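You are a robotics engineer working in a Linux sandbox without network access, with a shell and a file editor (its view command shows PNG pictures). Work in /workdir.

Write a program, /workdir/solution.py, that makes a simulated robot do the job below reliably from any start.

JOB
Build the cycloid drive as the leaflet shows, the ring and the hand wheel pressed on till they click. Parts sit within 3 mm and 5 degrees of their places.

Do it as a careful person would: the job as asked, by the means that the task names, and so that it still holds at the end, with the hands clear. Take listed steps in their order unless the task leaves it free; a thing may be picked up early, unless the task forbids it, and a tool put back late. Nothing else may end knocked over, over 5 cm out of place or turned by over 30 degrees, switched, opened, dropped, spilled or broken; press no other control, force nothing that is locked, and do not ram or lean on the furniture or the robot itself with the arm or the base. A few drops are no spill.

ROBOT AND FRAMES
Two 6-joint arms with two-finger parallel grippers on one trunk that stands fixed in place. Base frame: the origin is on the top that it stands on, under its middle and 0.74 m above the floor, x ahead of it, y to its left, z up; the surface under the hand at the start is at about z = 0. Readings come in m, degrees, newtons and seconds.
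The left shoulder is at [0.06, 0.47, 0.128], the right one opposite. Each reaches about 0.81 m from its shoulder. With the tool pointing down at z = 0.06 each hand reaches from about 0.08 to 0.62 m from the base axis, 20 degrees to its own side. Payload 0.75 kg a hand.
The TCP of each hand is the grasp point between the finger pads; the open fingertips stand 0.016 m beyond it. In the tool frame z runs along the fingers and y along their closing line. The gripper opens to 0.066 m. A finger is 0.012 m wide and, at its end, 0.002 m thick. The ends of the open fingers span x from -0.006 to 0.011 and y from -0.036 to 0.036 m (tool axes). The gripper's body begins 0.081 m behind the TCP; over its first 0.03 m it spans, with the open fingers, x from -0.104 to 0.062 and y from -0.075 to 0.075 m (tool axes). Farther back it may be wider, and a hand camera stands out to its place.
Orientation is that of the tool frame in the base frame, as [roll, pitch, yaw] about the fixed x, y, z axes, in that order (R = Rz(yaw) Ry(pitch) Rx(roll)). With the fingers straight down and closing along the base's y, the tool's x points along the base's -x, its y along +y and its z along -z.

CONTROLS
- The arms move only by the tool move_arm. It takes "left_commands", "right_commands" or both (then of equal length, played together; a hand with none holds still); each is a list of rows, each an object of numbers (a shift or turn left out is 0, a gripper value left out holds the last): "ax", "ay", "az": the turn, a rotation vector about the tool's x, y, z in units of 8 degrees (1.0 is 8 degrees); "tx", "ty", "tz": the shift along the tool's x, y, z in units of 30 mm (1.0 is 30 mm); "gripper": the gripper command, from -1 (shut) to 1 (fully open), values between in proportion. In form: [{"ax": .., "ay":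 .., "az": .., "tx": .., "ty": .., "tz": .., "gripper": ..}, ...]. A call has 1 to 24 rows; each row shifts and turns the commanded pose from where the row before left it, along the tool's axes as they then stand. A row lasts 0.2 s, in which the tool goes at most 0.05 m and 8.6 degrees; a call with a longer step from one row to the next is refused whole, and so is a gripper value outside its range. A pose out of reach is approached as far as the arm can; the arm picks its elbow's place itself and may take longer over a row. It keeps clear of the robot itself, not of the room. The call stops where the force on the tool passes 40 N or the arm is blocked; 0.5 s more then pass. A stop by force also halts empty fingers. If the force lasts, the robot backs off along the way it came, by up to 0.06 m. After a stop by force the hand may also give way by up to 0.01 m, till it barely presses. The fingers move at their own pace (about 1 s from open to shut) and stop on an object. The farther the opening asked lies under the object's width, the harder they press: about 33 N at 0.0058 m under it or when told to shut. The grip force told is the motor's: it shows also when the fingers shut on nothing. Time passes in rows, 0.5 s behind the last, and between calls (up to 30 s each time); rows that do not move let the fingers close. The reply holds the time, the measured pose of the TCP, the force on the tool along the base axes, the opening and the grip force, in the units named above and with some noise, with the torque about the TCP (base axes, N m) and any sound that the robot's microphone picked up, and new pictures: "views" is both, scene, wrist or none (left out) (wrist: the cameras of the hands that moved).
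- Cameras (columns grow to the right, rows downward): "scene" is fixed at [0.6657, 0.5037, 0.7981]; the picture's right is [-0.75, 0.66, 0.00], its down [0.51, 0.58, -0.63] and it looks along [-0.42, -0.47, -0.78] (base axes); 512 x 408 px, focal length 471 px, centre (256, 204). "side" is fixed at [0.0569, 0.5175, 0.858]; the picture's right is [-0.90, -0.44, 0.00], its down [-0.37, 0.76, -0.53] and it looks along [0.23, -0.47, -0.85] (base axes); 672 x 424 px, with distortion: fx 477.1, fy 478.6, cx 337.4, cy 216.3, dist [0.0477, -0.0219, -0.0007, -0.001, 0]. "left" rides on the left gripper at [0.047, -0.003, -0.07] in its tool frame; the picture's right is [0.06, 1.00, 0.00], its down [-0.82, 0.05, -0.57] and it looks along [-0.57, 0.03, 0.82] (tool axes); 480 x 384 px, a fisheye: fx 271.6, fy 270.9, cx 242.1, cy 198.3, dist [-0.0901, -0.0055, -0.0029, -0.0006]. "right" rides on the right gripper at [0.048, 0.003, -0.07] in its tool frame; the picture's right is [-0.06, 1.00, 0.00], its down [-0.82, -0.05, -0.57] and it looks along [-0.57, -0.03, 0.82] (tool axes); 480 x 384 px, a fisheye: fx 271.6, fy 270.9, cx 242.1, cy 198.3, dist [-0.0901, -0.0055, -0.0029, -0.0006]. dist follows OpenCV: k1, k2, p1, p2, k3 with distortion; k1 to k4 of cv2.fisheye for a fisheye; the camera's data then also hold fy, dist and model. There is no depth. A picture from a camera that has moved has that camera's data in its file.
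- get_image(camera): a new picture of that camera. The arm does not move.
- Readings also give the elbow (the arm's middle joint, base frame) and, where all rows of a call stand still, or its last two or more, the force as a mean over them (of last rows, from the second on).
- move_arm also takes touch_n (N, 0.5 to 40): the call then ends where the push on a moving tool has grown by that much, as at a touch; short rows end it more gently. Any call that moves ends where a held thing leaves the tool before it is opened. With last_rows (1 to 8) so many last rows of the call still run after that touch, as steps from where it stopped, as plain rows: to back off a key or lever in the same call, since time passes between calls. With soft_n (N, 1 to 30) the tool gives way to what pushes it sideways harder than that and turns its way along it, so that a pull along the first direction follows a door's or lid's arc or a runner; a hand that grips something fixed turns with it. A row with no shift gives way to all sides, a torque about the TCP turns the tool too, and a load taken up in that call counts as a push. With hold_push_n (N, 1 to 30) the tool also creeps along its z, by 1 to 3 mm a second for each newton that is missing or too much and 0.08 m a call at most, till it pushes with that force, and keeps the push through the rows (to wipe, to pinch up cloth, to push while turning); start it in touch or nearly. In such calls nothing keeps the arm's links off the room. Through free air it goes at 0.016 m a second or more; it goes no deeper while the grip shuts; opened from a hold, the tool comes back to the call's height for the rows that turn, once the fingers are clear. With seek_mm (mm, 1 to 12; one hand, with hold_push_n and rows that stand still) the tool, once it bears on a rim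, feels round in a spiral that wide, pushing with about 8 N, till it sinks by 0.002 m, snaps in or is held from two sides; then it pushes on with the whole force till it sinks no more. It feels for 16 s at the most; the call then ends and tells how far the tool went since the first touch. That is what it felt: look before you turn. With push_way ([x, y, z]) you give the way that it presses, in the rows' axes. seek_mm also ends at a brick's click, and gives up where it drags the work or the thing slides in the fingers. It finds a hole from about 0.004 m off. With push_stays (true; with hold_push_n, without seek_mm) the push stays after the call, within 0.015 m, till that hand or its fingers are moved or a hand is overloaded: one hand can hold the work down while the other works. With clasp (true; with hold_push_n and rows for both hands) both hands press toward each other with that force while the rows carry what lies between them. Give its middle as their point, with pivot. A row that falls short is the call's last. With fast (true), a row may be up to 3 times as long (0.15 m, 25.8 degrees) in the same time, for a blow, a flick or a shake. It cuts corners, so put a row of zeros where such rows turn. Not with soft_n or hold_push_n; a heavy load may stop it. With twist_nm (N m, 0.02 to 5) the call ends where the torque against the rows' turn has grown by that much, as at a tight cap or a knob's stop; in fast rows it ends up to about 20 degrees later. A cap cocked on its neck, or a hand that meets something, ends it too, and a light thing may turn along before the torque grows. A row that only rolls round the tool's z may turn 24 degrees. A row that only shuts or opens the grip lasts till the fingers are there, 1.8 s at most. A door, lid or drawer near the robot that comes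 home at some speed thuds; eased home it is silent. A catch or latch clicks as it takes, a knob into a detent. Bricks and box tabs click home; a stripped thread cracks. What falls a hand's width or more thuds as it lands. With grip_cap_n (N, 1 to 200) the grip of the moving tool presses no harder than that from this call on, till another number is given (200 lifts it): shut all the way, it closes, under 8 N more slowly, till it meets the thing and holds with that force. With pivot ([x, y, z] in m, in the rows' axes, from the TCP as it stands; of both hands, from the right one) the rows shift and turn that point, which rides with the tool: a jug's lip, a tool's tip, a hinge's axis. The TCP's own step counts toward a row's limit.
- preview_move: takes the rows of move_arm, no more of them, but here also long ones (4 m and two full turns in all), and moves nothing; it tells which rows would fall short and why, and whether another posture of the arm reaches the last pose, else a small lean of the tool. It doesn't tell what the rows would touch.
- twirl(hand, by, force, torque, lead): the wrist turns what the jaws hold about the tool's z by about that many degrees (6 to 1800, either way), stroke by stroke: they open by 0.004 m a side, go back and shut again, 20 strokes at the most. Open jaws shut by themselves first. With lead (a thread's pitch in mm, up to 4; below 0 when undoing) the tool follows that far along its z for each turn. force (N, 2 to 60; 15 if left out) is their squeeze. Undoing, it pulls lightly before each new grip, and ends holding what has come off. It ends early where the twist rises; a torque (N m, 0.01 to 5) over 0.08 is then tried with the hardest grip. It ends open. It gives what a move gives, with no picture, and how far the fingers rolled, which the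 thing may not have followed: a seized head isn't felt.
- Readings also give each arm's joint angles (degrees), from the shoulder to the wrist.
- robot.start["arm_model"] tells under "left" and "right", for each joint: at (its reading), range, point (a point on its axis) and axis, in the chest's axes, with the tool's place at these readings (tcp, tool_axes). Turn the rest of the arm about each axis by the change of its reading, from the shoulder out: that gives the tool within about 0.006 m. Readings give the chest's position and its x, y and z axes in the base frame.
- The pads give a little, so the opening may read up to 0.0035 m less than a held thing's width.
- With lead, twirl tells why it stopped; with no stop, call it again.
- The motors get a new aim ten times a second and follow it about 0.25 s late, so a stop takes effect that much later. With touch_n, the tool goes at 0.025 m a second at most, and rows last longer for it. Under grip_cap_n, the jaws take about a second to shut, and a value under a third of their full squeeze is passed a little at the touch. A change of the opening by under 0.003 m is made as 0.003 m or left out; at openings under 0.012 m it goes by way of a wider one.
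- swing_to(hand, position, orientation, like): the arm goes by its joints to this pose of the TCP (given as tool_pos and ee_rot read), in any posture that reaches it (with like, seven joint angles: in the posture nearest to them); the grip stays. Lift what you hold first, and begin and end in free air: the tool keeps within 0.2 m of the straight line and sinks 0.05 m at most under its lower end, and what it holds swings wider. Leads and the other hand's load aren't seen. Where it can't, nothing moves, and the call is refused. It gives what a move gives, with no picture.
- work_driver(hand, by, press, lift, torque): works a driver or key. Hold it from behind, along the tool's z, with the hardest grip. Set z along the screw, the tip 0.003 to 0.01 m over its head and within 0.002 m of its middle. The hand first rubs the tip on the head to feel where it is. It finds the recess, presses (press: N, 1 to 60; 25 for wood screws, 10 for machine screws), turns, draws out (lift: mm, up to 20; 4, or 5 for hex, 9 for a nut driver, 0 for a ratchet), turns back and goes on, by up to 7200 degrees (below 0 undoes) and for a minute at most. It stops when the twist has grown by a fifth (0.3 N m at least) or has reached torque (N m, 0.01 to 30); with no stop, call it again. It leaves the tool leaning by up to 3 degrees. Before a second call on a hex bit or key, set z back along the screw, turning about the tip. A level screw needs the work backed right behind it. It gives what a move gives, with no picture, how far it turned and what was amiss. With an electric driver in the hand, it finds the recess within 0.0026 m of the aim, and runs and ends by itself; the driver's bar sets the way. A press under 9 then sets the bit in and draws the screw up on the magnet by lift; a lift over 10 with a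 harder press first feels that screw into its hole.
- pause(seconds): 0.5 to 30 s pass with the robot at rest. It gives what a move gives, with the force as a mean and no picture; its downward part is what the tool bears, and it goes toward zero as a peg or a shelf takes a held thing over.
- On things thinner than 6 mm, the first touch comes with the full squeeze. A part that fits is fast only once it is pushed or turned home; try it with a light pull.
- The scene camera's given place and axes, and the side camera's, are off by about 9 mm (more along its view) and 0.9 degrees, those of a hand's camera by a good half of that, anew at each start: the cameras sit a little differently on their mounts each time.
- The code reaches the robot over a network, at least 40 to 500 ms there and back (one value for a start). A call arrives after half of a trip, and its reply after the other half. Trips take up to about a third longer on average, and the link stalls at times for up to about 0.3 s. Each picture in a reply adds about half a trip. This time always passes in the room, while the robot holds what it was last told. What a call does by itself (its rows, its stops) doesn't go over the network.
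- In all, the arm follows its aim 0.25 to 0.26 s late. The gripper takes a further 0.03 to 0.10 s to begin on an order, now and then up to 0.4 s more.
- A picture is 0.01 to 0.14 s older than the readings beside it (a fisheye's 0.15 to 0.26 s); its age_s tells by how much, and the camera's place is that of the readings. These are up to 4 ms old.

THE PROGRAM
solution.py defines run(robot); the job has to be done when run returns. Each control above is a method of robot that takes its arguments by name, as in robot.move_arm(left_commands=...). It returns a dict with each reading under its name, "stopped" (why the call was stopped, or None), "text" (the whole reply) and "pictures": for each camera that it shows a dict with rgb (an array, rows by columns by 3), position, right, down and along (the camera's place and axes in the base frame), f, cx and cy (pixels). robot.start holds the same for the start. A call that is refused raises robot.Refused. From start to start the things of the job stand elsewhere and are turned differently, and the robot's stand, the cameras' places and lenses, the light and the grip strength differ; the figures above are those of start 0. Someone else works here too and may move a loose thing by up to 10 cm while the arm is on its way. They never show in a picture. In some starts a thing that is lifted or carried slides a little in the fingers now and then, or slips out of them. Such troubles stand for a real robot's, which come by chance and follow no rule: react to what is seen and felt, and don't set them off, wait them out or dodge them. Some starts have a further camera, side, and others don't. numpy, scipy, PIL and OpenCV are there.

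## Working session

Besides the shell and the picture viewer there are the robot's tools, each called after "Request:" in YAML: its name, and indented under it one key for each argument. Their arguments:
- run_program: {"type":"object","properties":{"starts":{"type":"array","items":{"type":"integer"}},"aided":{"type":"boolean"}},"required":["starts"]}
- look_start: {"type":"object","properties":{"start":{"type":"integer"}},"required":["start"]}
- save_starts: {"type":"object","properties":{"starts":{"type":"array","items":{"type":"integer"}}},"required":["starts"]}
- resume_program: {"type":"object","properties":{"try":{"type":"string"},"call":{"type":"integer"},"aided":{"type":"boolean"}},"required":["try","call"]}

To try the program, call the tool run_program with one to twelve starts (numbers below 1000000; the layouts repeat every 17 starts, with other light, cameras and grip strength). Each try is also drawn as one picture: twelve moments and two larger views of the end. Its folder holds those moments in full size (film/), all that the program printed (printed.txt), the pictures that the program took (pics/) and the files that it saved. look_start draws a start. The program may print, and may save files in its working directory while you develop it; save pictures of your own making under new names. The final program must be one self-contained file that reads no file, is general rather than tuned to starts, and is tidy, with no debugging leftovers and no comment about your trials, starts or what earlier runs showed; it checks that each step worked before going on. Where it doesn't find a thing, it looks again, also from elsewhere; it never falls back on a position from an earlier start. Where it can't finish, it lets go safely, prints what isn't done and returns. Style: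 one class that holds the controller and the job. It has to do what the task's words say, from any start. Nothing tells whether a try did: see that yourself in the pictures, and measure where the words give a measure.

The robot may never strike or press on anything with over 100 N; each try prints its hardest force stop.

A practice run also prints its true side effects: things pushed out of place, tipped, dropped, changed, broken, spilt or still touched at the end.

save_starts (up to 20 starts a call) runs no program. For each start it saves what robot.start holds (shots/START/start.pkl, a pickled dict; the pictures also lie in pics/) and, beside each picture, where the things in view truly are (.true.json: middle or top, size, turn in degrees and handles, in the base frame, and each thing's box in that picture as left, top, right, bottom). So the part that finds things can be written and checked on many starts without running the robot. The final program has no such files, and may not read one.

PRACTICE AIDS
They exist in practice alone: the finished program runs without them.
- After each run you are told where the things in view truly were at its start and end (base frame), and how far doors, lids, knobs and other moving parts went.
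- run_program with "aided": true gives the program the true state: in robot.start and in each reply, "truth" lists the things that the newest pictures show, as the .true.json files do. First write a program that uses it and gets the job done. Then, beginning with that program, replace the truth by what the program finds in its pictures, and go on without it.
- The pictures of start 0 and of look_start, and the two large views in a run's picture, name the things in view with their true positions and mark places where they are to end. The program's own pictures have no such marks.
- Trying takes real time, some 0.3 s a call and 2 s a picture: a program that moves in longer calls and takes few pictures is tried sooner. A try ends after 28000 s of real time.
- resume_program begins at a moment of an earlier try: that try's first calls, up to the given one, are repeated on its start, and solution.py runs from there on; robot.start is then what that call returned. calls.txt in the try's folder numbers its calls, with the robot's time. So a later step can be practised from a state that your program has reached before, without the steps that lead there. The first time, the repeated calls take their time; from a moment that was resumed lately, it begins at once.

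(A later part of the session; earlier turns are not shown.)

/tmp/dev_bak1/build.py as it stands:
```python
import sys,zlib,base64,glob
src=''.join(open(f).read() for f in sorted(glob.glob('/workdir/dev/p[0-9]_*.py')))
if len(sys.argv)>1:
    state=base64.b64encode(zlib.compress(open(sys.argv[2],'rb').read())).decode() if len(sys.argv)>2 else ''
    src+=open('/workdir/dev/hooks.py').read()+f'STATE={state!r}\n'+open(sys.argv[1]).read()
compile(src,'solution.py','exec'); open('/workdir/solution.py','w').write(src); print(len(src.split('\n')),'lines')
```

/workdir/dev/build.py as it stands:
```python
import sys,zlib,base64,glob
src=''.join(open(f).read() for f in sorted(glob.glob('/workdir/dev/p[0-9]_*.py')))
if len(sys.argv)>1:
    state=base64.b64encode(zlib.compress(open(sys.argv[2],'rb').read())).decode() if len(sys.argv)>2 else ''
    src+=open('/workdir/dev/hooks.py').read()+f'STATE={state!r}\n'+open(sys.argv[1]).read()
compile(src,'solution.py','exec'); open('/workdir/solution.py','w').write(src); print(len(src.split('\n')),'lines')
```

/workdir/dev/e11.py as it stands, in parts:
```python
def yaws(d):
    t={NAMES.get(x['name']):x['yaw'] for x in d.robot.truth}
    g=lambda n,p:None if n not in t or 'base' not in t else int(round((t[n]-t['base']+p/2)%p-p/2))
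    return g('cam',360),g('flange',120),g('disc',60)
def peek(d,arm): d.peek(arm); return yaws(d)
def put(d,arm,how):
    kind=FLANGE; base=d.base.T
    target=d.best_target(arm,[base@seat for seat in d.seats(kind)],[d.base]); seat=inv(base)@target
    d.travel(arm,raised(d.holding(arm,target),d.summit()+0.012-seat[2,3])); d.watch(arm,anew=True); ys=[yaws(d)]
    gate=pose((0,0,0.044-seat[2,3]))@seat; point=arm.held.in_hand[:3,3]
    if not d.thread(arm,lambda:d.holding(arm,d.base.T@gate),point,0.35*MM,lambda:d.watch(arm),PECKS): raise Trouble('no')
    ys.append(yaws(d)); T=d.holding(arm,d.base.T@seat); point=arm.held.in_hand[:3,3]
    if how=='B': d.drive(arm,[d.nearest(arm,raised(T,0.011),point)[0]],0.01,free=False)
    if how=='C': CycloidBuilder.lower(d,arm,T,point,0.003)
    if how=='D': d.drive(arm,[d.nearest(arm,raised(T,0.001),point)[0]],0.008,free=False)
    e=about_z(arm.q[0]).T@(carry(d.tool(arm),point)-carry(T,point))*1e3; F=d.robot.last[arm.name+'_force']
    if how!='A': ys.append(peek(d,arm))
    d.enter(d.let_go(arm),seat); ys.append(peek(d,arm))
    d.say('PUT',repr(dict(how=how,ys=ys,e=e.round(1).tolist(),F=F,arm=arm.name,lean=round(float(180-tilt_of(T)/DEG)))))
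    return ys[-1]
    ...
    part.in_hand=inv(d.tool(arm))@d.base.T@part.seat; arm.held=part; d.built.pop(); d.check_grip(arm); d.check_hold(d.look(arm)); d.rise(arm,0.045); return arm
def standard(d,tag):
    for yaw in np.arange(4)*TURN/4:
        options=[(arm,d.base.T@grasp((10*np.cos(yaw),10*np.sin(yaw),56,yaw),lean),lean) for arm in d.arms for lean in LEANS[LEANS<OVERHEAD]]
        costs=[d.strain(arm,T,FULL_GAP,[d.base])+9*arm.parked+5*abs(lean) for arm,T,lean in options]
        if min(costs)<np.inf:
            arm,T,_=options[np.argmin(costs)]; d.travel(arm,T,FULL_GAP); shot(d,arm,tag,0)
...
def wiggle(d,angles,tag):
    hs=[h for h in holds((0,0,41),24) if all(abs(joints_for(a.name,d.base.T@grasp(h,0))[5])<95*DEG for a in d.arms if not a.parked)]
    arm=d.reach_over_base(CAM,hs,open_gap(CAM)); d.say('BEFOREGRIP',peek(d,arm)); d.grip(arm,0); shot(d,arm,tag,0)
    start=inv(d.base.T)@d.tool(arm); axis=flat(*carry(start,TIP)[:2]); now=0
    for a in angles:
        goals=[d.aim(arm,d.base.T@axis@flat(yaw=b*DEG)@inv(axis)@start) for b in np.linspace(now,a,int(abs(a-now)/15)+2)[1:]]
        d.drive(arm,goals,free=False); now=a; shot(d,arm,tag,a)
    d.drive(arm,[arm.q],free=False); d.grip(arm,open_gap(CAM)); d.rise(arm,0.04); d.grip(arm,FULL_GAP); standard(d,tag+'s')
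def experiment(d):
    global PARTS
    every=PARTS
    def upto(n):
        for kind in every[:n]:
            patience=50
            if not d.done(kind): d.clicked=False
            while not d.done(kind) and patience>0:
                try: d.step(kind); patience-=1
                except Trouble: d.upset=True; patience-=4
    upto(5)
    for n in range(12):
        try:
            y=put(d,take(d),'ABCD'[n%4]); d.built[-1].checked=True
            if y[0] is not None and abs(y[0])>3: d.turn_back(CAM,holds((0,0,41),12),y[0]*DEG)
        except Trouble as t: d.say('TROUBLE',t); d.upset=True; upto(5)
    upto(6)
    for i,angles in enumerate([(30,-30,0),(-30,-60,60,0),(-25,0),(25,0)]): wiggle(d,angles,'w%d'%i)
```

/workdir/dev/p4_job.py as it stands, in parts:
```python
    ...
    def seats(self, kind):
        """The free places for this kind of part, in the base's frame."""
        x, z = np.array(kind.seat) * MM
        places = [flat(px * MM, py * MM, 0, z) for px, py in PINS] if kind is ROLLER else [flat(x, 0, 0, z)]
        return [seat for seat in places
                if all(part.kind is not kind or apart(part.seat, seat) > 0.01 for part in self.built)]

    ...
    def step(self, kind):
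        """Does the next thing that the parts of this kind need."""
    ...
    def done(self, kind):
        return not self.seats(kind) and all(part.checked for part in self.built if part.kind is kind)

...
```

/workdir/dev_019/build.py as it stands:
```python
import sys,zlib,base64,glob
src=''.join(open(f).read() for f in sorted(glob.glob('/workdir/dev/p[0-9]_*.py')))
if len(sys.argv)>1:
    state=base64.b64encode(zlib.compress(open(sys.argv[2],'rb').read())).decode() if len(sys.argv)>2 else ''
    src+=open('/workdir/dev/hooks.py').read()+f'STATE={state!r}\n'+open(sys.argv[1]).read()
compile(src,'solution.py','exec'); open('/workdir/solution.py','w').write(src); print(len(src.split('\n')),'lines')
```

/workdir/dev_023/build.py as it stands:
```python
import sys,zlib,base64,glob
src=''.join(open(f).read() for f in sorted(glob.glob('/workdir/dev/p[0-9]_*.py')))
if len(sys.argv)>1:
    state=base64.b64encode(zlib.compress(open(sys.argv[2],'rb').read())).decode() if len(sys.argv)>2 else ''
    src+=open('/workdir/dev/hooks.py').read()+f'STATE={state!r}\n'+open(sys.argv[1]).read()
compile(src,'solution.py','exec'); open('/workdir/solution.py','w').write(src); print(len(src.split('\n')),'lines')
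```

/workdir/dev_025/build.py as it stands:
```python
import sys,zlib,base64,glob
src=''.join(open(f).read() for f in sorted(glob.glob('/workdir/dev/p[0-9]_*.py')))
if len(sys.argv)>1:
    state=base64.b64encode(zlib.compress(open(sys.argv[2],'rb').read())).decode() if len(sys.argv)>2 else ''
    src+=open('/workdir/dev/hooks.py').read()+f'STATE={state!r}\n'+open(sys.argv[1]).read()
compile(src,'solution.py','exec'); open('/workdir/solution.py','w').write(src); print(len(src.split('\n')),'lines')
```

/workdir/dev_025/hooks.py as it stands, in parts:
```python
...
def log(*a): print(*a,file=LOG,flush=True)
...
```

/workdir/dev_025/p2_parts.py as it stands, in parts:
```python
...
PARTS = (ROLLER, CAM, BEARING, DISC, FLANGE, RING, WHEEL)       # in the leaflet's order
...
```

Request:
run_program:
  starts: [207,147,150,205,148,155]
  aided: true

```text
start 207: the program ran to its end; ended at 4625 s after 2520 calls; force stops 1, the hardest at 40 N; side effects: cy ring on the floor; picture: runs/031_start207/film.png
truly, at the start (base frame, m): drive base middle [0.362, 0.028, 0.018], turned 151.0 degrees; roller middle [0.274, 0.213, 0.009], turned 157.0 degrees; roller middle [0.26, 0.274, 0.009], turned 173.0 degrees; roller middle [0.252, -0.025, 0.009], turned -173.0 degrees; roller middle [0.0, 0.077, 0.009], turned -74.0 degrees; roller middle [0.315, -0.087, 0.009], turned -9.0 degrees; roller middle [0.219, -0.114, 0.009], turned 52.0 degrees; roller middle [0.255, 0.363, 0.009], turned 121.0 degrees; eccentric cam middle [0.166, -0.315, 0.021], turned 84.0 degrees; cam bearing middle [0.155, 0.089, 0.005], turned -89.0 degrees; lobed disc middle [0.325, -0.174, 0.014], turned -93.0 degrees; output flange middle [0.345, -0.28, 0.014],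 turned 76.0 degrees; pin ring middle [0.399, 0.242, 0.012], turned -95.0 degrees; hand wheel middle [0.13, -0.084, 0.009], turned -48.0 degrees; disc rest middle [0.325, -0.174, 0.005], turned -93.0 degrees; ring rest middle [0.399, 0.242, 0.005], turned -95.0 degrees
truly, at the end (base frame, m): drive base middle [0.363, 0.027, 0.018], turned 151.0 degrees; roller middle [0.321, 0.01, 0.019], turned 150.0 degrees; roller middle [0.355, 0.072, 0.019], turned 165.0 degrees; roller middle [0.393, 0.061, 0.019], turned -164.0 degrees; roller middle [0.408, 0.025, 0.019], turned -34.0 degrees; roller middle [0.389, -0.009, 0.019], turned -2.0 degrees; roller middle [0.351, -0.016, 0.019], turned 35.0 degrees; roller middle [0.323, 0.049, 0.019], turned 72.0 degrees; eccentric cam middle [0.332, 0.058, 0.022], turned -86.0 degrees; cam bearing middle [0.36, 0.027, 0.015], turned -69.0 degrees; lobed disc middle [0.36, 0.027, 0.015], turned -92.0 degrees; output flange middle [0.365, 0.031, 0.025], turned 148.0 degrees; pin ring middle [-0.085, 0.038, -0.737], turned -153.0 degrees; hand wheel middle [0.13, -0.084, 0.009], turned -48.0 degrees; leaflet middle [0.581, -0.001, 0.133], turned -91.0 degrees; ring rest middle [0.399, 0.242, 0.005], turned -95.0 degrees
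calls 2520 t 4624.4 real 5705 cpu 175

start 147: the program ran to its end; ended at 3084 s after 1734 calls; force stops 0; side effects: none; picture: runs/031_start147/film.png
truly, at the start (base frame, m): drive base middle [0.329, -0.084, 0.018], turned -78.0 degrees; roller middle [0.155, 0.186, 0.009], turned -29.0 degrees; roller middle [0.268, 0.049, 0.009], turned -45.0 degrees; roller middle [0.356, 0.28, 0.009], turned 148.0 degrees; roller middle [0.165, -0.003, 0.009], turned 53.0 degrees; roller middle [0.277, 0.153, 0.009], turned -156.0 degrees; roller middle [0.123, 0.044, 0.009], turned -100.0 degrees; roller middle [0.285, 0.1, 0.009], turned 178.0 degrees; eccentric cam middle [0.166, 0.06, 0.021], turned -29.0 degrees; cam bearing middle [0.162, -0.146, 0.005], turned -17.0 degrees; lobed disc middle [0.259, -0.244, 0.014], turned -68.0 degrees; output flange middle [0.072, -0.197, 0.014], turned -124.0 degrees; pin ring middle [0.38, 0.146, 0.012], turned -113.0 degrees; hand wheel middle [0.12, -0.283, 0.009], turned 104.0 degrees; ring rest middle [0.38, 0.146, 0.005], turned -113.0 degrees; disc rest middle [0.259, -0.244, 0.005], turned -68.0 degrees
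truly, at the end (base frame, m): drive base middle [0.325, -0.086, 0.018], turned -78.0 degrees; roller middle [0.336, -0.042, 0.019], turned 68.0 degrees; roller middle [0.296, -0.121, 0.019], turned -81.0 degrees; roller middle [0.279, -0.085, 0.019], turned -148.0 degrees; roller middle [0.366, -0.068, 0.019], turned 28.0 degrees; roller middle [0.365, -0.107, 0.019], turned 145.0 degrees; roller middle [0.297, -0.05, 0.019], turned -116.0 degrees; roller middle [0.334, -0.131, 0.019], turned 135.0 degrees; eccentric cam middle [0.31, -0.159, 0.014], turned 162.0 degrees; cam bearing middle [0.322, -0.084, 0.015], turned -23.0 degrees; lobed disc middle [0.322, -0.084, 0.015], turned -58.0 degrees; output flange middle [0.332, -0.08, 0.025], turned 122.0 degrees; pin ring middle [0.325, -0.086, 0.031], turned -130.0 degrees; hand wheel middle [0.12, -0.283, 0.009], turned 104.0 degrees; disc rest middle [0.26, -0.242, 0.005], turned -69.0 degrees; ring rest middle [0.38, 0.145, 0.005], turned -113.0 degrees
calls 1734 t 3083.7 real 2964 cpu 219

start 150: the program ran to its end; ended at 3434 s after 1824 calls; force stops 3, the hardest at 40 N; side effects: none; picture: runs/031_start150/film.png
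truly, at the start (base frame, m): drive base middle [0.338, -0.019, 0.018], turned 99.0 degrees; roller middle [0.153, -0.123, 0.009], turned -90.0 degrees; roller middle [0.198, 0.016, 0.009], turned 172.0 degrees; roller middle [-0.001, 0.266, 0.009], turned 23.0 degrees; roller middle [0.134, 0.211, 0.009], turned 128.0 degrees; roller middle [0.174, 0.063, 0.009], turned -174.0 degrees; roller middle [0.351, 0.099, 0.009], turned -52.0 degrees; roller middle [0.162, 0.282, 0.009], turned 163.0 degrees; eccentric cam middle [0.296, -0.375, 0.021], turned 60.0 degrees; cam bearing middle [0.393, -0.203, 0.005], turned 177.0 degrees; lobed disc middle [0.293, -0.204, 0.014], turned -90.0 degrees; output flange middle [0.177, -0.059, 0.014], turned -91.0 degrees; pin ring middle [0.263, 0.23, 0.012], turned -120.0 degrees; hand wheel middle [0.141, 0.01, 0.009], turned -76.0 degrees; disc rest middle [0.293, -0.204, 0.005], turned -90.0 degrees; ring rest middle [0.263, 0.23, 0.005], turned -120.0 degrees
truly, at the end (base frame, m): drive base middle [0.337, -0.019, 0.018], turned 98.0 degrees; roller middle [0.324, -0.062, 0.019], turned -71.0 degrees; roller middle [0.383, -0.023, 0.019], turned -65.0 degrees; roller middle [0.369, 0.014, 0.019], turned -48.0 degrees; roller middle [0.298, 0.004, 0.019], turned 131.0 degrees; roller middle [0.363, -0.057, 0.019], turned 170.0 degrees; roller middle [0.331, 0.026, 0.019], turned -50.0 degrees; roller middle [0.295, -0.036, 0.019], turned -116.0 degrees; eccentric cam middle [0.308, -0.04, 0.024], turned 139.0 degrees; cam bearing middle [0.338, -0.015, 0.015], turned -161.0 degrees; lobed disc middle [0.339, -0.015, 0.015], turned -139.0 degrees; output flange middle [0.346, -0.017, 0.025], turned 99.0 degrees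; pin ring middle [0.337, -0.019, 0.033], turned -159.0 degrees; hand wheel middle [0.141, 0.01, 0.009], turned -76.0 degrees; leaflet middle [0.53, 0.013, 0.133], turned -89.0 degrees; disc rest middle [0.293, -0.204, 0.005], turned -90.0 degrees
calls 1824 t 3434.1 real 3146 cpu 153

start 205: the program ran to its end; ended at 2932 s after 1365 calls; force stops 0; side effects: none; picture: runs/031_start205/film.png
truly, at the start (base frame, m): drive base middle [0.278, -0.018, 0.018], turned 51.0 degrees; roller middle [0.109, -0.188, 0.009], turned 3.0 degrees; roller middle [0.347, 0.108, 0.009], turned -60.0 degrees; roller middle [0.081, -0.118, 0.009], turned -47.0 degrees; roller middle [0.257, 0.309, 0.009], turned -53.0 degrees; roller middle [0.122, 0.142, 0.009], turned -126.0 degrees; roller middle [0.04, 0.304, 0.009], turned 176.0 degrees; roller middle [-0.025, 0.327, 0.009], turned -63.0 degrees; eccentric cam middle [0.355, -0.241, 0.021], turned 163.0 degrees; cam bearing middle [0.115, 0.064, 0.005], turned -158.0 degrees; lobed disc middle [0.224, -0.196, 0.014], turned -108.0 degrees; output flange middle [-0.051, -0.3, 0.014], turned 45.0 degrees; pin ring middle [0.233, 0.194, 0.012], turned -86.0 degrees; hand wheel middle [0.147, -0.014, 0.009], turned 117.0 degrees; leaflet middle [0.488, -0.081, 0.133], turned -90.0 degrees; ring rest middle [0.233, 0.194, 0.005], turned -86.0 degrees
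truly, at the end (base frame, m): drive base middle [0.278, -0.018, 0.018], turned 51.0 degrees; roller middle [0.267, -0.062, 0.019], turned -19.0 degrees; roller middle [0.323, -0.019, 0.019], turned -69.0 degrees; roller middle [0.268, 0.026, 0.019], turned -59.0 degrees; roller middle [0.237, 0.002, 0.019], turned -83.0 degrees; roller middle [0.237, -0.038, 0.019], turned -131.0 degrees; roller middle [0.306, -0.054, 0.019], turned 89.0 degrees; roller middle [0.307, 0.017, 0.019], turned -42.0 degrees; eccentric cam middle [0.236, -0.058, 0.019], turned 120.0 degrees; cam bearing middle [0.279, -0.016, 0.015], turned -171.0 degrees; lobed disc middle [0.279, -0.016, 0.015], turned -70.0 degrees; output flange middle [0.283, -0.021, 0.025], turned 51.0 degrees; pin ring middle [0.278, -0.018, 0.033], turned -1.0 degrees; hand wheel middle [0.147, -0.014, 0.009], turned 117.0 degrees; disc rest middle [0.224, -0.196, 0.005], turned -108.0 degrees; leaflet middle [0.488, -0.081, 0.133], turned -90.0 degrees
calls 1365 t 2931.0 real 2480 cpu 113

start 148: the program ran to its end; ended at 2756 s after 1667 calls; force stops 7, the hardest at 42 N; side effects: none; picture: runs/031_start148/film.png
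truly, at the start (base frame, m): drive base middle [0.344, -0.035, 0.018], turned 85.0 degrees; roller middle [0.141, 0.082, 0.009], turned 147.0 degrees; roller middle [0.04, 0.215, 0.009], turned -73.0 degrees; roller middle [0.213, 0.064, 0.009], turned 4.0 degrees; roller middle [0.146, 0.045, 0.009], turned 177.0 degrees; roller middle [0.203, 0.013, 0.009], turned 155.0 degrees; roller middle [0.102, 0.319, 0.009], turned 16.0 degrees; roller middle [0.32, 0.089, 0.009], turned -146.0 degrees; eccentric cam middle [0.241, -0.014, 0.021], turned -74.0 degrees; cam bearing middle [0.233, -0.357, 0.005], turned -119.0 degrees; lobed disc middle [0.307, -0.188, 0.014], turned -90.0 degrees; output flange middle [0.324, -0.311, 0.014], turned 45.0 degrees; pin ring middle [0.267, 0.212, 0.012], turned -77.0 degrees; hand wheel middle [0.15, -0.128, 0.009], turned 177.0 degrees; ring rest middle [0.267, 0.212, 0.005], turned -77.0 degrees; disc rest middle [0.307, -0.188, 0.005], turned -90.0 degrees
truly, at the end (base frame, m): drive base middle [0.344, -0.036, 0.018], turned 85.0 degrees; roller middle [0.36, -0.078, 0.019], turned 155.0 degrees; roller middle [0.311, -0.005, 0.019], turned -68.0 degrees; roller middle [0.299, -0.042, 0.019], turned 11.0 degrees; roller middle [0.321, -0.075, 0.019], turned 165.0 degrees; roller middle [0.387, -0.05, 0.019], turned -179.0 degrees; roller middle [0.382, -0.011, 0.019], turned -173.0 degrees; roller middle [0.348, 0.009, 0.019], turned 165.0 degrees; eccentric cam middle [0.311, -0.046, 0.022], turned 110.0 degrees; cam bearing middle [0.347, -0.032, 0.015], turned -77.0 degrees; lobed disc middle [0.347, -0.032, 0.015], turned -91.0 degrees; output flange middle [0.354, -0.035, 0.025], turned 89.0 degrees; pin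 ring middle [0.346, -0.035, 0.039], turned -69.0 degrees; hand wheel middle [0.15, -0.128, 0.009], turned 177.0 degrees; disc rest middle [0.306, -0.188, 0.005], turned -90.0 degrees; leaflet middle [0.539, 0.005, 0.133], turned -90.0 degrees
calls 1667 t 2755.7 real 2939 cpu 171

start 155: the program ran to its end; ended at 5004 s after 2662 calls; force stops 3, the hardest at 40 N; side effects: none; picture: runs/031_start155/film.png
truly, at the start (base frame, m): drive base middle [0.378, -0.01, 0.018], turned -36.0 degrees; roller middle [0.181, -0.079, 0.009], turned -13.0 degrees; roller middle [0.235, -0.103, 0.009], turned -65.0 degrees; roller middle [0.219, 0.2, 0.009], turned 37.0 degrees; roller middle [0.468, 0.301, 0.009], turned 107.0 degrees; roller middle [0.168, -0.119, 0.009], turned -37.0 degrees; roller middle [0.103, 0.001, 0.009], turned 142.0 degrees; roller middle [0.175, 0.131, 0.009], turned 127.0 degrees; eccentric cam middle [0.225, -0.021, 0.021], turned -43.0 degrees; cam bearing middle [0.341, -0.289, 0.005], turned 69.0 degrees; lobed disc middle [0.359, -0.167, 0.014], turned -59.0 degrees; output flange middle [0.244, -0.305, 0.014], turned -85.0 degrees; pin ring middle [0.338, 0.172, 0.012], turned -71.0 degrees; hand wheel middle [0.428, -0.384, 0.009], turned -154.0 degrees; ring rest middle [0.338, 0.172, 0.005], turned -71.0 degrees; disc rest middle [0.359, -0.167, 0.005], turned -59.0 degrees
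truly, at the end (base frame, m): drive base middle [0.376, -0.01, 0.018], turned -36.0 degrees; roller middle [0.379, -0.056, 0.019], turned -4.0 degrees; roller middle [0.342, -0.04, 0.019], turned -56.0 degrees; roller middle [0.355, 0.029, 0.019], turned 35.0 degrees; roller middle [0.394, 0.031, 0.019], turned -138.0 degrees; roller middle [0.413, -0.037, 0.019], turned -72.0 degrees; roller middle [0.42, 0.002, 0.019], turned 21.0 degrees; roller middle [0.332, -0.002, 0.019], turned 178.0 degrees; eccentric cam middle [0.326, -0.019, 0.017], turned 96.0 degrees; cam bearing middle [0.379, -0.011, 0.015], turned -39.0 degrees; lobed disc middle [0.379, -0.011, 0.015], turned -102.0 degrees; output flange middle [0.375, -0.003, 0.025], turned -160.0 degrees; pin ring middle [0.376, -0.01, 0.031], turned 67.0 degrees; hand wheel middle [0.428, -0.384, 0.009], turned -154.0 degrees; disc rest middle [0.359, -0.166, 0.005], turned -59.0 degrees; leaflet middle [0.584, -0.047, 0.133], turned -92.0 degrees
calls 2662 t 5004.2 real 4152 cpu 398
```

```bash
cd /workdir; python3 dev/build.py; ls runs | tail -6; cat > dev/puts.py <<'EOF'
import re,glob,sys,numpy as np
R=[]
for run in sorted(r for a in sys.argv[1:] for r in glob.glob(f'runs/{a}_start*')):
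    for l in open(run+'/log.txt'):
        if ' PUT ' in l: R.append(dict(eval(l.split(' PUT ')[1]),run=run[-3:]))
for how in sorted({r['how'] for r in R}):
    S=[r for r in R if r['how']==how and all(y[0] is not None for y in r['ys'])]
    D=np.array([np.diff([y[0] for y in r['ys']]) for r in S]); fl=np.array([r['ys'][-1][1] for r in S])
    print(how,len(S),'stage rms',np.sqrt((D**2).mean(0)).round(2),'after gate rms %.2f'%np.sqrt((D[:,1:].sum(1)**2).mean()),'flange rms %.2f'%np.sqrt((fl**2).mean()))
    print('  cam',' '.join('/'.join('%+d'%x for x in d) for d in D)); print('  flange',fl)
EOF
python3 dev/puts.py 031
```

```text
1912 lines
031_start147
031_start148
031_start150
031_start155
031_start205
031_start207
A 18 stage rms [9.56 1.65] after gate rms 1.65 flange rms 6.39
  cam +0/+0 +0/+1 +0/+1 +0/+0 +0/+0 +0/+0 +0/+0 -1/-2 +40/+0 +0/+0 +0/+0 +0/+0 -6/+4 +3/-1 +0/+1 +0/+5 +0/+0 +0/+0
  flange [  2  -2 -25   0   3   1   0  -1   2   1   2   1  -3  -3  -6  -4  -1  -3]
B 18 stage rms [0.53 2.11 1.55] after gate rms 1.65 flange rms 14.61
  cam +0/+2/+0 +0/+0/+0 +0/+0/+0 -1/-3/-1 +0/+0/+1 +0/+0/+0 +1/+0/-1 +1/-1/+1 +0/+0/+0 +0/+0/+0 +0/+0/+0 +0/+0/+0 +1/-1/+1 +0/+4/+1 +0/-7/+6 +1/+0/+1 +0/+0/+0 +0/+0/+0
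  flange [ -1  -2 -53   1   6   1   1   2   0  30   1   2   1  -6   6   2  -2   1]
C 16 stage rms [ 0.75 19.9   1.06] after gate rms 19.16 flange rms 0.71
  cam +0/-79/+3 +0/+0/+0 -2/-2/+0 +0/-1/+2 +0/+0/+0 +0/-4/+0 +0/-3/-2 +0/+1/+0 +0/+0/+0 +0/+0/+0 +2/+7/-1 +0/+4/+0 +0/+0/+0 +1/+0/+0 +0/+0/+0 +0/+0/+0
  flange [-1 -1  1  1  1  0 -1  0  0  0  0  0  0  0 -1 -1]
D 16 stage rms [0.   1.48 0.25] after gate rms 1.70 flange rms 1.22
  cam +0/+0/+0 +0/+0/+0 +0/-1/+0 +0/+0/+0 +0/+0/+0 +0/-5/-1 +0/-2/+0 +0/+0/+0 +0/+0/+0 +0/+0/+0 +0/+2/+0 +0/+1/+0 +0/+0/+0 +0/+0/+0 +0/+0/+0 +0/+0/+0
  flange [-1 -4  1  1  1  0 -1  0  1  0  0  0  0  0 -1  1]
```

```bash
cd /workdir; for s in 147 148 150 155 205 207; do echo == $s; grep -h ' PUT \|TROUBLE\|STOPPED\|Traceback' runs/031_start$s/log.txt | sed -e "s/'how': //; s/'ys': //; s/'e': //; s/'F': //; s/'arm': //" | cut -c1-170 | head -9; done
```

```text
== 147
[595 1054s] PUT {'A', [(5, 0, -1), (5, 0, -1), (5, 2, -1)], [-0.0, 0.0, 26.2], [1.3, 1.2, -1.3], 'right', 'lean': 1}
[634 1106s] PUT {'B', [(1, 0, -1), (1, 0, -1), (3, 0, -1), (3, -1, -1)], [0.8, 0.0, 11.4], [0.9, 1.1, 0.2], 'right', 'lean': 1}
[661 1144s] PUT {'C', [(81, 0, -1), (81, 0, -1), (2, 0, 4), (5, -1, 4)], [8.9, 1.5, 13.9], [1.7, 4.7, 5.9], 'right', 'lean': 1}
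[696 1193s] TROUBLE the flange is not held as it should be
  STOPPED 727 stopped in row 7 (right hand): the held thing left the tool; the commanded pose is now the measured one
[727 1263s] TROUBLE the right arm was stopped: stopped in row 7 (right hand): the held thing left the tool; the commanded pose is now the measured one in ['find_missing',
[883 1565s] PUT {'A', [(135, 1, -1), (135, -1, -1), (136, -2, -1)], [-0.4, -0.1, 27.1], [-0.8, 0.0, -0.9], 'right', 'lean': 1}
[924 1630s] PUT {'B', [(136, 0, -1), (136, 0, -1), (136, -1, -1), (136, -2, -1)], [-0.2, 0.5, 8.9], [0.1, -0.5, -1.3], 'right', 'lean': 1}
[972 1708s] PUT {'C', [(136, 0, -1), (136, -1, -1), (136, -1, -1), (136, -1, -1)], [1.4, 0.2, -1.0], [1.1, 0.9, 3.3], 'right', 'lean': 1}
== 148
  STOPPED 383 stopped in row 5 (right hand): the held thing left the tool; the commanded pose is now the measured one
[383 685s] TROUBLE the right arm was stopped: stopped in row 5 (right hand): the held thing left the tool; the commanded pose is now the measured one in ['add_part', 'ins
[667 1164s] PUT {'A', [(-11, 1, 0), (-11, 0, 0), (-11, 0, 0)], [-0.5, -0.3, 28.0], [0.3, 1.1, -0.3], 'right', 'lean': 1}
[710 1221s] PUT {'B', [(-6, 2, 3), (-7, 1, 3), (-10, 1, 3), (-11, 1, 3)], [0.4, -0.2, 9.2], [-0.6, 1.3, -0.5], 'right', 'lean': 0}
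[747 1270s] PUT {'C', [(-6, 1, 5), (-8, 1, 5), (-10, 1, 3), (-10, 1, 3)], [0.8, 0.2, 0.1], [0.5, 1.0, 5.3], 'right', 'lean': 1}
[785 1319s] PUT {'D', [(-7, 1, 3), (-7, 1, 3), (-8, 1, 3), (-8, 1, 3)], [0.8, 0.0, 0.6], [-1.1, -1.5, -1.8], 'right', 'lean': 1}
[825 1373s] PUT {'A', [(30, 1, 5), (30, 1, 5), (30, 3, 5)], [0.7, -0.7, 27.0], [1.3, 2.8, 0.4], 'right', 'lean': 1}
[869 1433s] PUT {'B', [(38, 1, 2), (38, 1, 2), (38, 7, 3), (39, 6, 3)], [-0.3, 0.6, 8.4], [-1.0, -1.4, -2.0], 'right', 'lean': 1}
[921 1506s] PUT {'C', [(51, 1, 6), (51, 1, 6), (50, 1, 5), (52, 1, 5)], [1.4, 0.6, 0.6], [0.5, 1.5, 2.6], 'right', 'lean': 1}
== 150
[575 1085s] PUT {'A', [(0, -1, 0), (0, 0, 0), (0, 0, 0)], [-0.8, 0.6, 29.3], [-2.1, -1.3, -0.6], 'right', 'lean': 1}
[599 1119s] PUT {'B', [(-8, 0, 0), (-7, -1, 0), (-7, -1, 0), (-8, 1, 0)], [-0.6, 0.4, 12.5], [-0.1, -0.5, -0.8], 'right', 'lean': 1}
[669 1228s] PUT {'C', [(-7, -1, 2), (-7, 0, 2), (-11, 0, 1), (-11, 0, 1)], [0.4, 0.3, 0.8], [-2.7, -4.7, -1.7], 'right', 'lean': 1}
[705 1285s] PUT {'D', [(-6, 0, 4), (-6, 0, 4), (-11, 0, 3), (-12, 0, 3)], [1.2, 0.0, -0.4], [0.2, 1.1, 0.0], 'right', 'lean': 1}
[749 1362s] PUT {'A', [(-5, 0, 5), (-6, 0, 5), (-8, -1, 5)], [-1.2, 0.2, 25.6], [-0.4, 1.1, -0.8], 'right', 'lean': 1}
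[789 1429s] PUT {'B', [(0, 0, 4), (1, 0, 4), (0, 0, 3), (1, 2, 3)], [-0.2, 0.1, 6.7], [-0.5, -0.8, -1.4], 'right', 'lean': 0}
[820 1476s] PUT {'C', [(-2, -1, 3), (-2, 0, 3), (-5, -1, 2), (-7, -1, 2)], [0.6, -0.8, 0.1], [0.2, 0.5, 1.7], 'right', 'lean': 0}
[869 1559s] PUT {'D', [(-4, -1, 4), (-4, -1, 4), (-6, -1, 2), (-6, -1, 2)], [-0.4, -0.4, 0.1], [0.8, 1.7, 0.3], 'right', 'lean': 1}
[910 1630s] PUT {'A', [(1, 0, 3), (41, 0, 3), (41, 2, 3)], [-0.7, 0.2, 26.1], [0.6, 1.4, 0.5], 'right', 'lean': 1}
== 155
[503 925s] PUT {'A', [(-151, -1, -1), (-151, 0, -1), (-151, 1, -1)], [-1.2, -0.1, 25.6], [2.9, 4.2, 0.4], 'right', 'lean': 1}
[564 1017s] PUT {'B', [(61, 29, 0), (61, 29, 0), (61, 30, 0), (61, 30, 0)], [-1.5, 0.5, 11.3], [-2.0, -2.0, -0.1], 'right', 'lean': 1}
  STOPPED 574 stopped in row 16 (right hand): the held thing left the tool; the commanded pose is now the measured one
[574 1034s] TROUBLE the right arm was stopped: stopped in row 16 (right hand): the held thing left the tool; the commanded pose is now the measured one
[592 1065s] TROUBLE the flange is not held as it should be
[697 1289s] TROUBLE the flange is not at its seat in ['finish', 'finish']
[778 1462s] TROUBLE the flange is not at its seat in ['finish', 'finish']
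[866 1647s] TROUBLE the flange is not at its seat in ['finish', 'finish']
[949 1838s] TROUBLE the flange is not at its seat in ['finish', 'finish']
== 205
  STOPPED 213 stopped in row 6 (right hand): the held thing left the tool; the commanded pose is now the measured one
[213 498s] TROUBLE the right arm was stopped: stopped in row 6 (right hand): the held thing left the tool; the commanded pose is now the measured one in ['add_part', 'pic
  STOPPED 397 stopped in row 7 (left hand): the held thing left the tool; the commanded pose is now the measured one
[397 928s] TROUBLE the left arm was stopped: stopped in row 7 (left hand): the held thing left the tool; the commanded pose is now the measured one in ['add_part', 'inser
[714 1627s] PUT {'A', [(11, 0, -1), (5, 0, -1), (9, -3, -1)], [-0.4, -0.0, 27.6], [-0.2, 0.0, -1.0], 'right', 'lean': 1}
[763 1716s] PUT {'B', [(2, 0, -2), (3, 0, -2), (2, 0, -2), (3, 1, -2)], [0.1, -0.3, 10.1], [0.5, 2.1, -0.2], 'right', 'lean': 1}
[803 1792s] PUT {'C', [(3, 0, -1), (5, 0, -1), (12, 0, -1), (11, 0, -1)], [1.1, -0.9, -0.0], [0.6, 1.0, 2.8], 'right', 'lean': 1}
[842 1863s] PUT {'D', [(9, 0, -2), (9, 0, -2), (11, 0, -1), (11, 0, -1)], [-0.9, -0.2, -0.3], [-1.6, -0.8, -1.7], 'right', 'lean': 1}
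[887 1946s] PUT {'A', [(3, -1, -3), (6, 0, -3), (5, -3, -4)], [-1.6, -0.4, 27.2], [-1.1, -2.1, -0.7], 'right', 'lean': 0}
== 207
[639 1184s] PUT {'A', [(1, -2, 0), (1, 0, 0), (6, -4, 0)], [-0.6, 0.1, 26.7], [-0.9, 2.0, -1.2], 'left', 'lean': 1}
[677 1243s] PUT {'B', [(8, 0, 0), (9, 0, 0), (9, 0, 0), (10, 2, 0)], [0.0, -0.1, 10.5], [0.7, -1.2, -0.2], 'left', 'lean': 0}
[728 1331s] PUT {'C', [(-1, 0, 0), (0, 0, 0), (0, 0, 0), (0, 0, 0)], [0.8, -0.1, -0.4], [0.2, -0.5, -0.5], 'left', 'lean': 1}
[752 1371s] PUT {'D', [(123, -2, 0), (123, 0, 0), (123, 0, 0), (123, 0, 0)], [3.8, -0.5, 8.1], [1.8, -3.4, 7.6], 'left', 'lean': 1}
[813 1465s] PUT {'A', [(122, -4, 0), (122, -4, 0), (122, -1, 0)], [-2.5, -0.2, 15.4], [-0.5, 0.8, -1.6], 'left', 'lean': 1}
[854 1536s] PUT {'B', [(122, -1, 0), (122, 0, 0), (122, 0, 0), (122, -2, 0)], [-0.5, -0.2, 9.2], [0.4, -0.6, -0.5], 'left', 'lean': 1}
[896 1603s] PUT {'C', [(122, -2, 0), (122, 0, 0), (122, -1, -1), (122, -1, -1)], [1.5, -0.7, -0.6], [-0.5, 0.3, 0.5], 'left', 'lean': 1}
[936 1667s] PUT {'D', [(122, -1, -1), (122, 0, -1), (122, 0, 0), (122, -1, 0)], [-0.5, 0.0, 0.5], [-1.2, 2.0, -1.4], 'left', 'lean': 1}
[970 1722s] PUT {'A', [(122, -1, 0), (122, 0, 0), (122, -3, 0)], [-1.0, -0.2, 26.5], [-0.9, 1.1, -1.5], 'left', 'lean': 1}
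```

View /workdir/runs/031_start207/film.png

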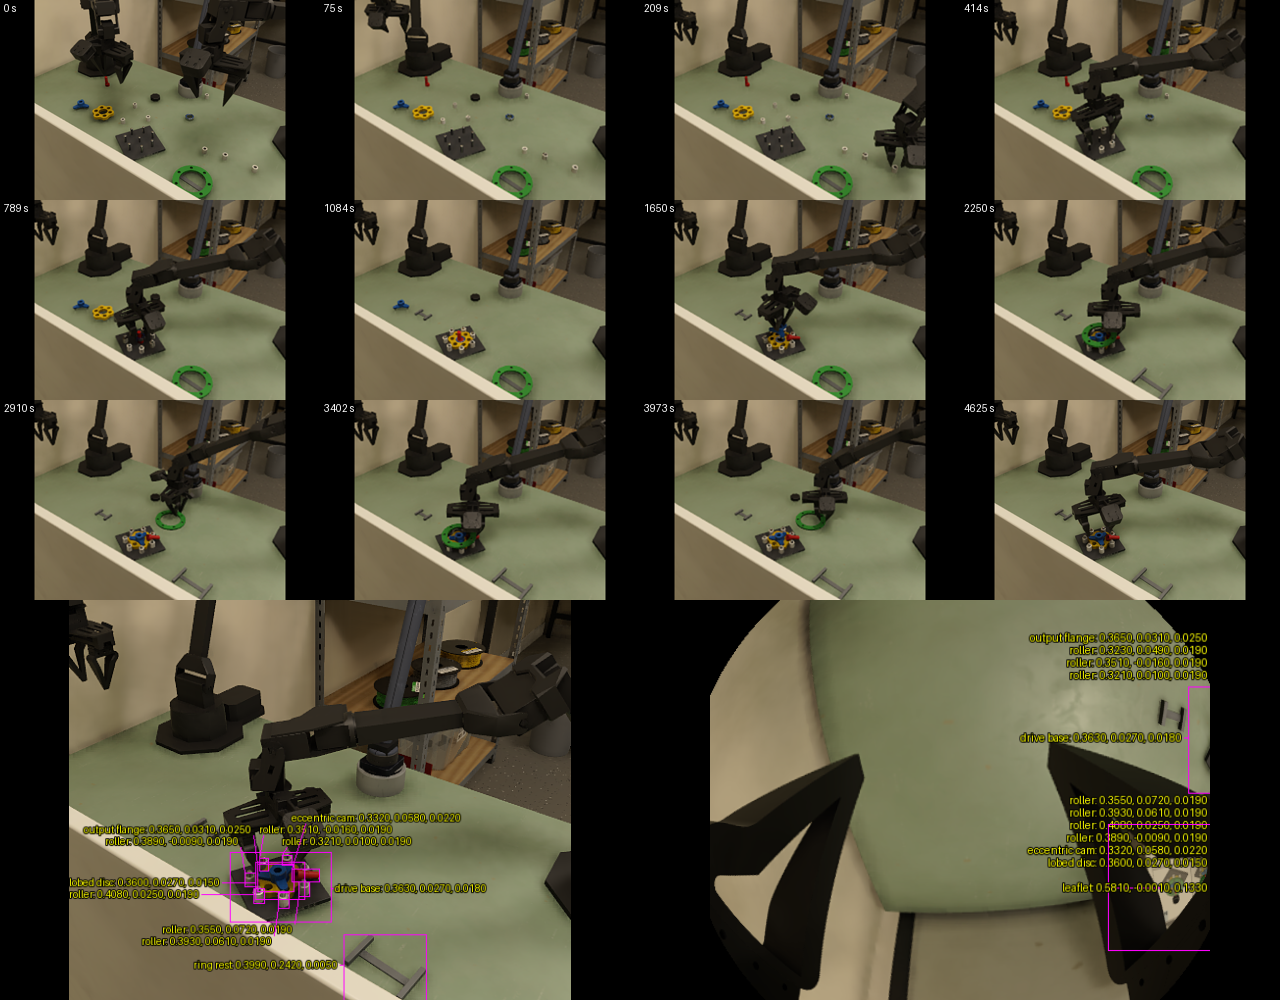

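```bash
cd /workdir; python3 - <<'EOF'
s=open('dev/e11.py').read()
s=s[:s.index('def put(')]+s[s.index('def standard('):s.index('def experiment(')]+'''def experiment(d):
    for kind in PARTS[:6]:
        patience=16+2*len(d.seats(kind)); d.clicked=False
        while not d.done(kind):
            if patience<0: return
            try: d.step(kind); patience-=1
            except Trouble: d.upset=True; patience-=4
    standard(d,'s')
    for i,angles in enumerate([(30,-30,0),(-30,-60,60,0),(-25,0),(25,0),(-15,0),(15,0)]):
        wiggle(d,angles,'w%d'%i)
        if abs(yaws(d)[0] or 0)>25: return
'''
open('dev/e12.py','w').write(s)
EOF
python3 dev/build.py dev/e12.py
```

```text
2074 lines
```

Request:
run_program:
  starts: [207,147,150,155]
  aided: true

```text
start 207: the program ran to its end; ended at 1431 s after 773 calls; force stops 0; side effects: none; picture: runs/032_start207/film.png
truly, at the start (base frame, m): drive base middle [0.362, 0.028, 0.018], turned 151.0 degrees; roller middle [0.274, 0.213, 0.009], turned 157.0 degrees; roller middle [0.26, 0.274, 0.009], turned 173.0 degrees; roller middle [0.252, -0.025, 0.009], turned -173.0 degrees; roller middle [0.0, 0.077, 0.009], turned -74.0 degrees; roller middle [0.315, -0.087, 0.009], turned -9.0 degrees; roller middle [0.219, -0.114, 0.009], turned 52.0 degrees; roller middle [0.255, 0.363, 0.009], turned 121.0 degrees; eccentric cam middle [0.166, -0.315, 0.021], turned 84.0 degrees; cam bearing middle [0.155, 0.089, 0.005], turned -89.0 degrees; lobed disc middle [0.325, -0.174, 0.014], turned -93.0 degrees; output flange middle [0.345, -0.28, 0.014], turned 76.0 degrees; pin ring middle [0.399, 0.242, 0.012], turned -95.0 degrees; hand wheel middle [0.13, -0.084, 0.009], turned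 -48.0 degrees; disc rest middle [0.325, -0.174, 0.005], turned -93.0 degrees; ring rest middle [0.399, 0.242, 0.005], turned -95.0 degrees
truly, at the end (base frame, m): drive base middle [0.362, 0.028, 0.018], turned 151.0 degrees; roller middle [0.355, 0.073, 0.019], turned 144.0 degrees; roller middle [0.321, 0.01, 0.019], turned 163.0 degrees; roller middle [0.393, 0.061, 0.019], turned -176.0 degrees; roller middle [0.408, 0.025, 0.019], turned -44.0 degrees; roller middle [0.389, -0.009, 0.019], turned 117.0 degrees; roller middle [0.35, -0.016, 0.019], turned 74.0 degrees; roller middle [0.323, 0.05, 0.019], turned 76.0 degrees; eccentric cam middle [0.359, 0.029, 0.031], turned 151.0 degrees; cam bearing middle [0.36, 0.029, 0.015], turned -70.0 degrees; lobed disc middle [0.36, 0.029, 0.015], turned -89.0 degrees; output flange middle [0.366, 0.033, 0.025], turned 148.0 degrees; pin ring middle [0.362, 0.028, 0.031], turned -106.0 degrees; hand wheel middle [0.13, -0.084, 0.009], turned -48.0 degrees; leaflet middle [0.581, -0.001, 0.133], turned -91.0 degrees; ring rest middle [0.398, 0.242, 0.005], turned -95.0 degrees
calls 773 t 1430.5 real 1544 cpu 74

start 147: the program ran to its end; ended at 1711 s after 939 calls; force stops 0; side effects: none; picture: runs/032_start147/film.png
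truly, at the start (base frame, m): drive base middle [0.329, -0.084, 0.018], turned -78.0 degrees; roller middle [0.155, 0.186, 0.009], turned -29.0 degrees; roller middle [0.268, 0.049, 0.009], turned -45.0 degrees; roller middle [0.356, 0.28, 0.009], turned 148.0 degrees; roller middle [0.165, -0.003, 0.009], turned 53.0 degrees; roller middle [0.277, 0.153, 0.009], turned -156.0 degrees; roller middle [0.123, 0.044, 0.009], turned -100.0 degrees; roller middle [0.285, 0.1, 0.009], turned 178.0 degrees; eccentric cam middle [0.166, 0.06, 0.021], turned -29.0 degrees; cam bearing middle [0.162, -0.146, 0.005], turned -17.0 degrees; lobed disc middle [0.259, -0.244, 0.014], turned -68.0 degrees; output flange middle [0.072, -0.197, 0.014], turned -124.0 degrees; pin ring middle [0.38, 0.146, 0.012], turned -113.0 degrees; hand wheel middle [0.12, -0.283, 0.009], turned 104.0 degrees; ring rest middle [0.38, 0.146, 0.005], turned -113.0 degrees; disc rest middle [0.259, -0.244, 0.005], turned -68.0 degrees
truly, at the end (base frame, m): drive base middle [0.358, -0.166, 0.018], turned -79.0 degrees; roller middle [0.366, -0.21, 0.019], turned -110.0 degrees; roller middle [0.313, -0.164, 0.019], turned -79.0 degrees; roller middle [0.399, -0.147, 0.019], turned 42.0 degrees; roller middle [0.331, -0.129, 0.019], turned 28.0 degrees; roller middle [0.328, -0.2, 0.019], turned -156.0 degrees; roller middle [0.369, -0.122, 0.019], turned -57.0 degrees; roller middle [0.398, -0.186, 0.019], turned 160.0 degrees; eccentric cam middle [0.359, -0.169, 0.031], turned -76.0 degrees; cam bearing middle [0.359, -0.169, 0.015], turned -40.0 degrees; lobed disc middle [0.359, -0.168, 0.015], turned -80.0 degrees; output flange middle [0.352, -0.166, 0.025], turned -83.0 degrees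; pin ring middle [0.358, -0.166, 0.031], turned 178.0 degrees; hand wheel middle [0.12, -0.283, 0.009], turned 104.0 degrees; disc rest middle [0.259, -0.244, 0.005], turned -68.0 degrees; leaflet middle [0.575, -0.103, 0.133], turned -93.0 degrees
calls 939 t 1710.8 real 1792 cpu 101

start 150: the program ran to its end; ended at 1545 s after 810 calls; force stops 0; side effects: none; picture: runs/032_start150/film.png
truly, at the start (base frame, m): drive base middle [0.338, -0.019, 0.018], turned 99.0 degrees; roller middle [0.153, -0.123, 0.009], turned -90.0 degrees; roller middle [0.198, 0.016, 0.009], turned 172.0 degrees; roller middle [-0.001, 0.266, 0.009], turned 23.0 degrees; roller middle [0.134, 0.211, 0.009], turned 128.0 degrees; roller middle [0.174, 0.063, 0.009], turned -174.0 degrees; roller middle [0.351, 0.099, 0.009], turned -52.0 degrees; roller middle [0.162, 0.282, 0.009], turned 163.0 degrees; eccentric cam middle [0.296, -0.375, 0.021], turned 60.0 degrees; cam bearing middle [0.393, -0.203, 0.005], turned 177.0 degrees; lobed disc middle [0.293, -0.204, 0.014], turned -90.0 degrees; output flange middle [0.177, -0.059, 0.014], turned -91.0 degrees; pin ring middle [0.263, 0.23, 0.012], turned -120.0 degrees; hand wheel middle [0.141, 0.01, 0.009], turned -76.0 degrees; disc rest middle [0.293, -0.204, 0.005], turned -90.0 degrees; ring rest middle [0.263, 0.23, 0.005], turned -120.0 degrees
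truly, at the end (base frame, m): drive base middle [0.338, -0.019, 0.018], turned 99.0 degrees; roller middle [0.325, -0.062, 0.019], turned -51.0 degrees; roller middle [0.383, -0.022, 0.019], turned -75.0 degrees; roller middle [0.369, 0.015, 0.019], turned -47.0 degrees; roller middle [0.299, 0.004, 0.019], turned 153.0 degrees; roller middle [0.364, -0.056, 0.019], turned 155.0 degrees; roller middle [0.331, 0.026, 0.019], turned -47.0 degrees; roller middle [0.296, -0.035, 0.019], turned -87.0 degrees; eccentric cam middle [0.338, -0.015, 0.031], turned 96.0 degrees; cam bearing middle [0.338, -0.015, 0.015], turned -169.0 degrees; lobed disc middle [0.337, -0.015, 0.015], turned -140.0 degrees; output flange middle [0.345, -0.017, 0.025], turned 99.0 degrees; pin ring middle [0.338, -0.019, 0.031], turned -4.0 degrees; hand wheel middle [0.141, 0.01, 0.009], turned -76.0 degrees; leaflet middle [0.529, 0.013, 0.133], turned -89.0 degrees; disc rest middle [0.296, -0.201, 0.005], turned -90.0 degrees
calls 810 t 1544.5 real 1670 cpu 73

start 155: the program ran to its end; ended at 1630 s after 859 calls; force stops 0; side effects: none; picture: runs/032_start155/film.png
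truly, at the start (base frame, m): drive base middle [0.378, -0.01, 0.018], turned -36.0 degrees; roller middle [0.181, -0.079, 0.009], turned -13.0 degrees; roller middle [0.235, -0.103, 0.009], turned -65.0 degrees; roller middle [0.219, 0.2, 0.009], turned 37.0 degrees; roller middle [0.468, 0.301, 0.009], turned 107.0 degrees; roller middle [0.168, -0.119, 0.009], turned -37.0 degrees; roller middle [0.103, 0.001, 0.009], turned 142.0 degrees; roller middle [0.175, 0.131, 0.009], turned 127.0 degrees; eccentric cam middle [0.225, -0.021, 0.021], turned -43.0 degrees; cam bearing middle [0.341, -0.289, 0.005], turned 69.0 degrees; lobed disc middle [0.359, -0.167, 0.014], turned -59.0 degrees; output flange middle [0.244, -0.305, 0.014], turned -85.0 degrees; pin ring middle [0.338, 0.172, 0.012], turned -71.0 degrees; hand wheel middle [0.428, -0.384, 0.009], turned -154.0 degrees; ring rest middle [0.338, 0.172, 0.005], turned -71.0 degrees; disc rest middle [0.359, -0.167, 0.005], turned -59.0 degrees
truly, at the end (base frame, m): drive base middle [0.317, -0.044, 0.018], turned -41.0 degrees; roller middle [0.351, -0.073, 0.019], turned -88.0 degrees; roller middle [0.281, -0.07, 0.019], turned -165.0 degrees; roller middle [0.299, -0.002, 0.019], turned 36.0 degrees; roller middle [0.274, -0.031, 0.019], turned 103.0 degrees; roller middle [0.362, -0.035, 0.019], turned -51.0 degrees; roller middle [0.315, -0.089, 0.019], turned -148.0 degrees; roller middle [0.339, -0.004, 0.019], turned -150.0 degrees; eccentric cam middle [0.32, -0.045, 0.031], turned -38.0 degrees; cam bearing middle [0.32, -0.045, 0.015], turned 95.0 degrees; lobed disc middle [0.32, -0.045, 0.015], turned -41.0 degrees; output flange middle [0.313, -0.048, 0.025], turned -44.0 degrees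; pin ring middle [0.317, -0.044, 0.031], turned 10.0 degrees; hand wheel middle [0.428, -0.384, 0.009], turned -154.0 degrees; disc rest middle [0.359, -0.166, 0.005], turned -59.0 degrees; ring rest middle [0.338, 0.172, 0.005], turned -71.0 degrees
calls 859 t 1630.2 real 1728 cpu 96
```

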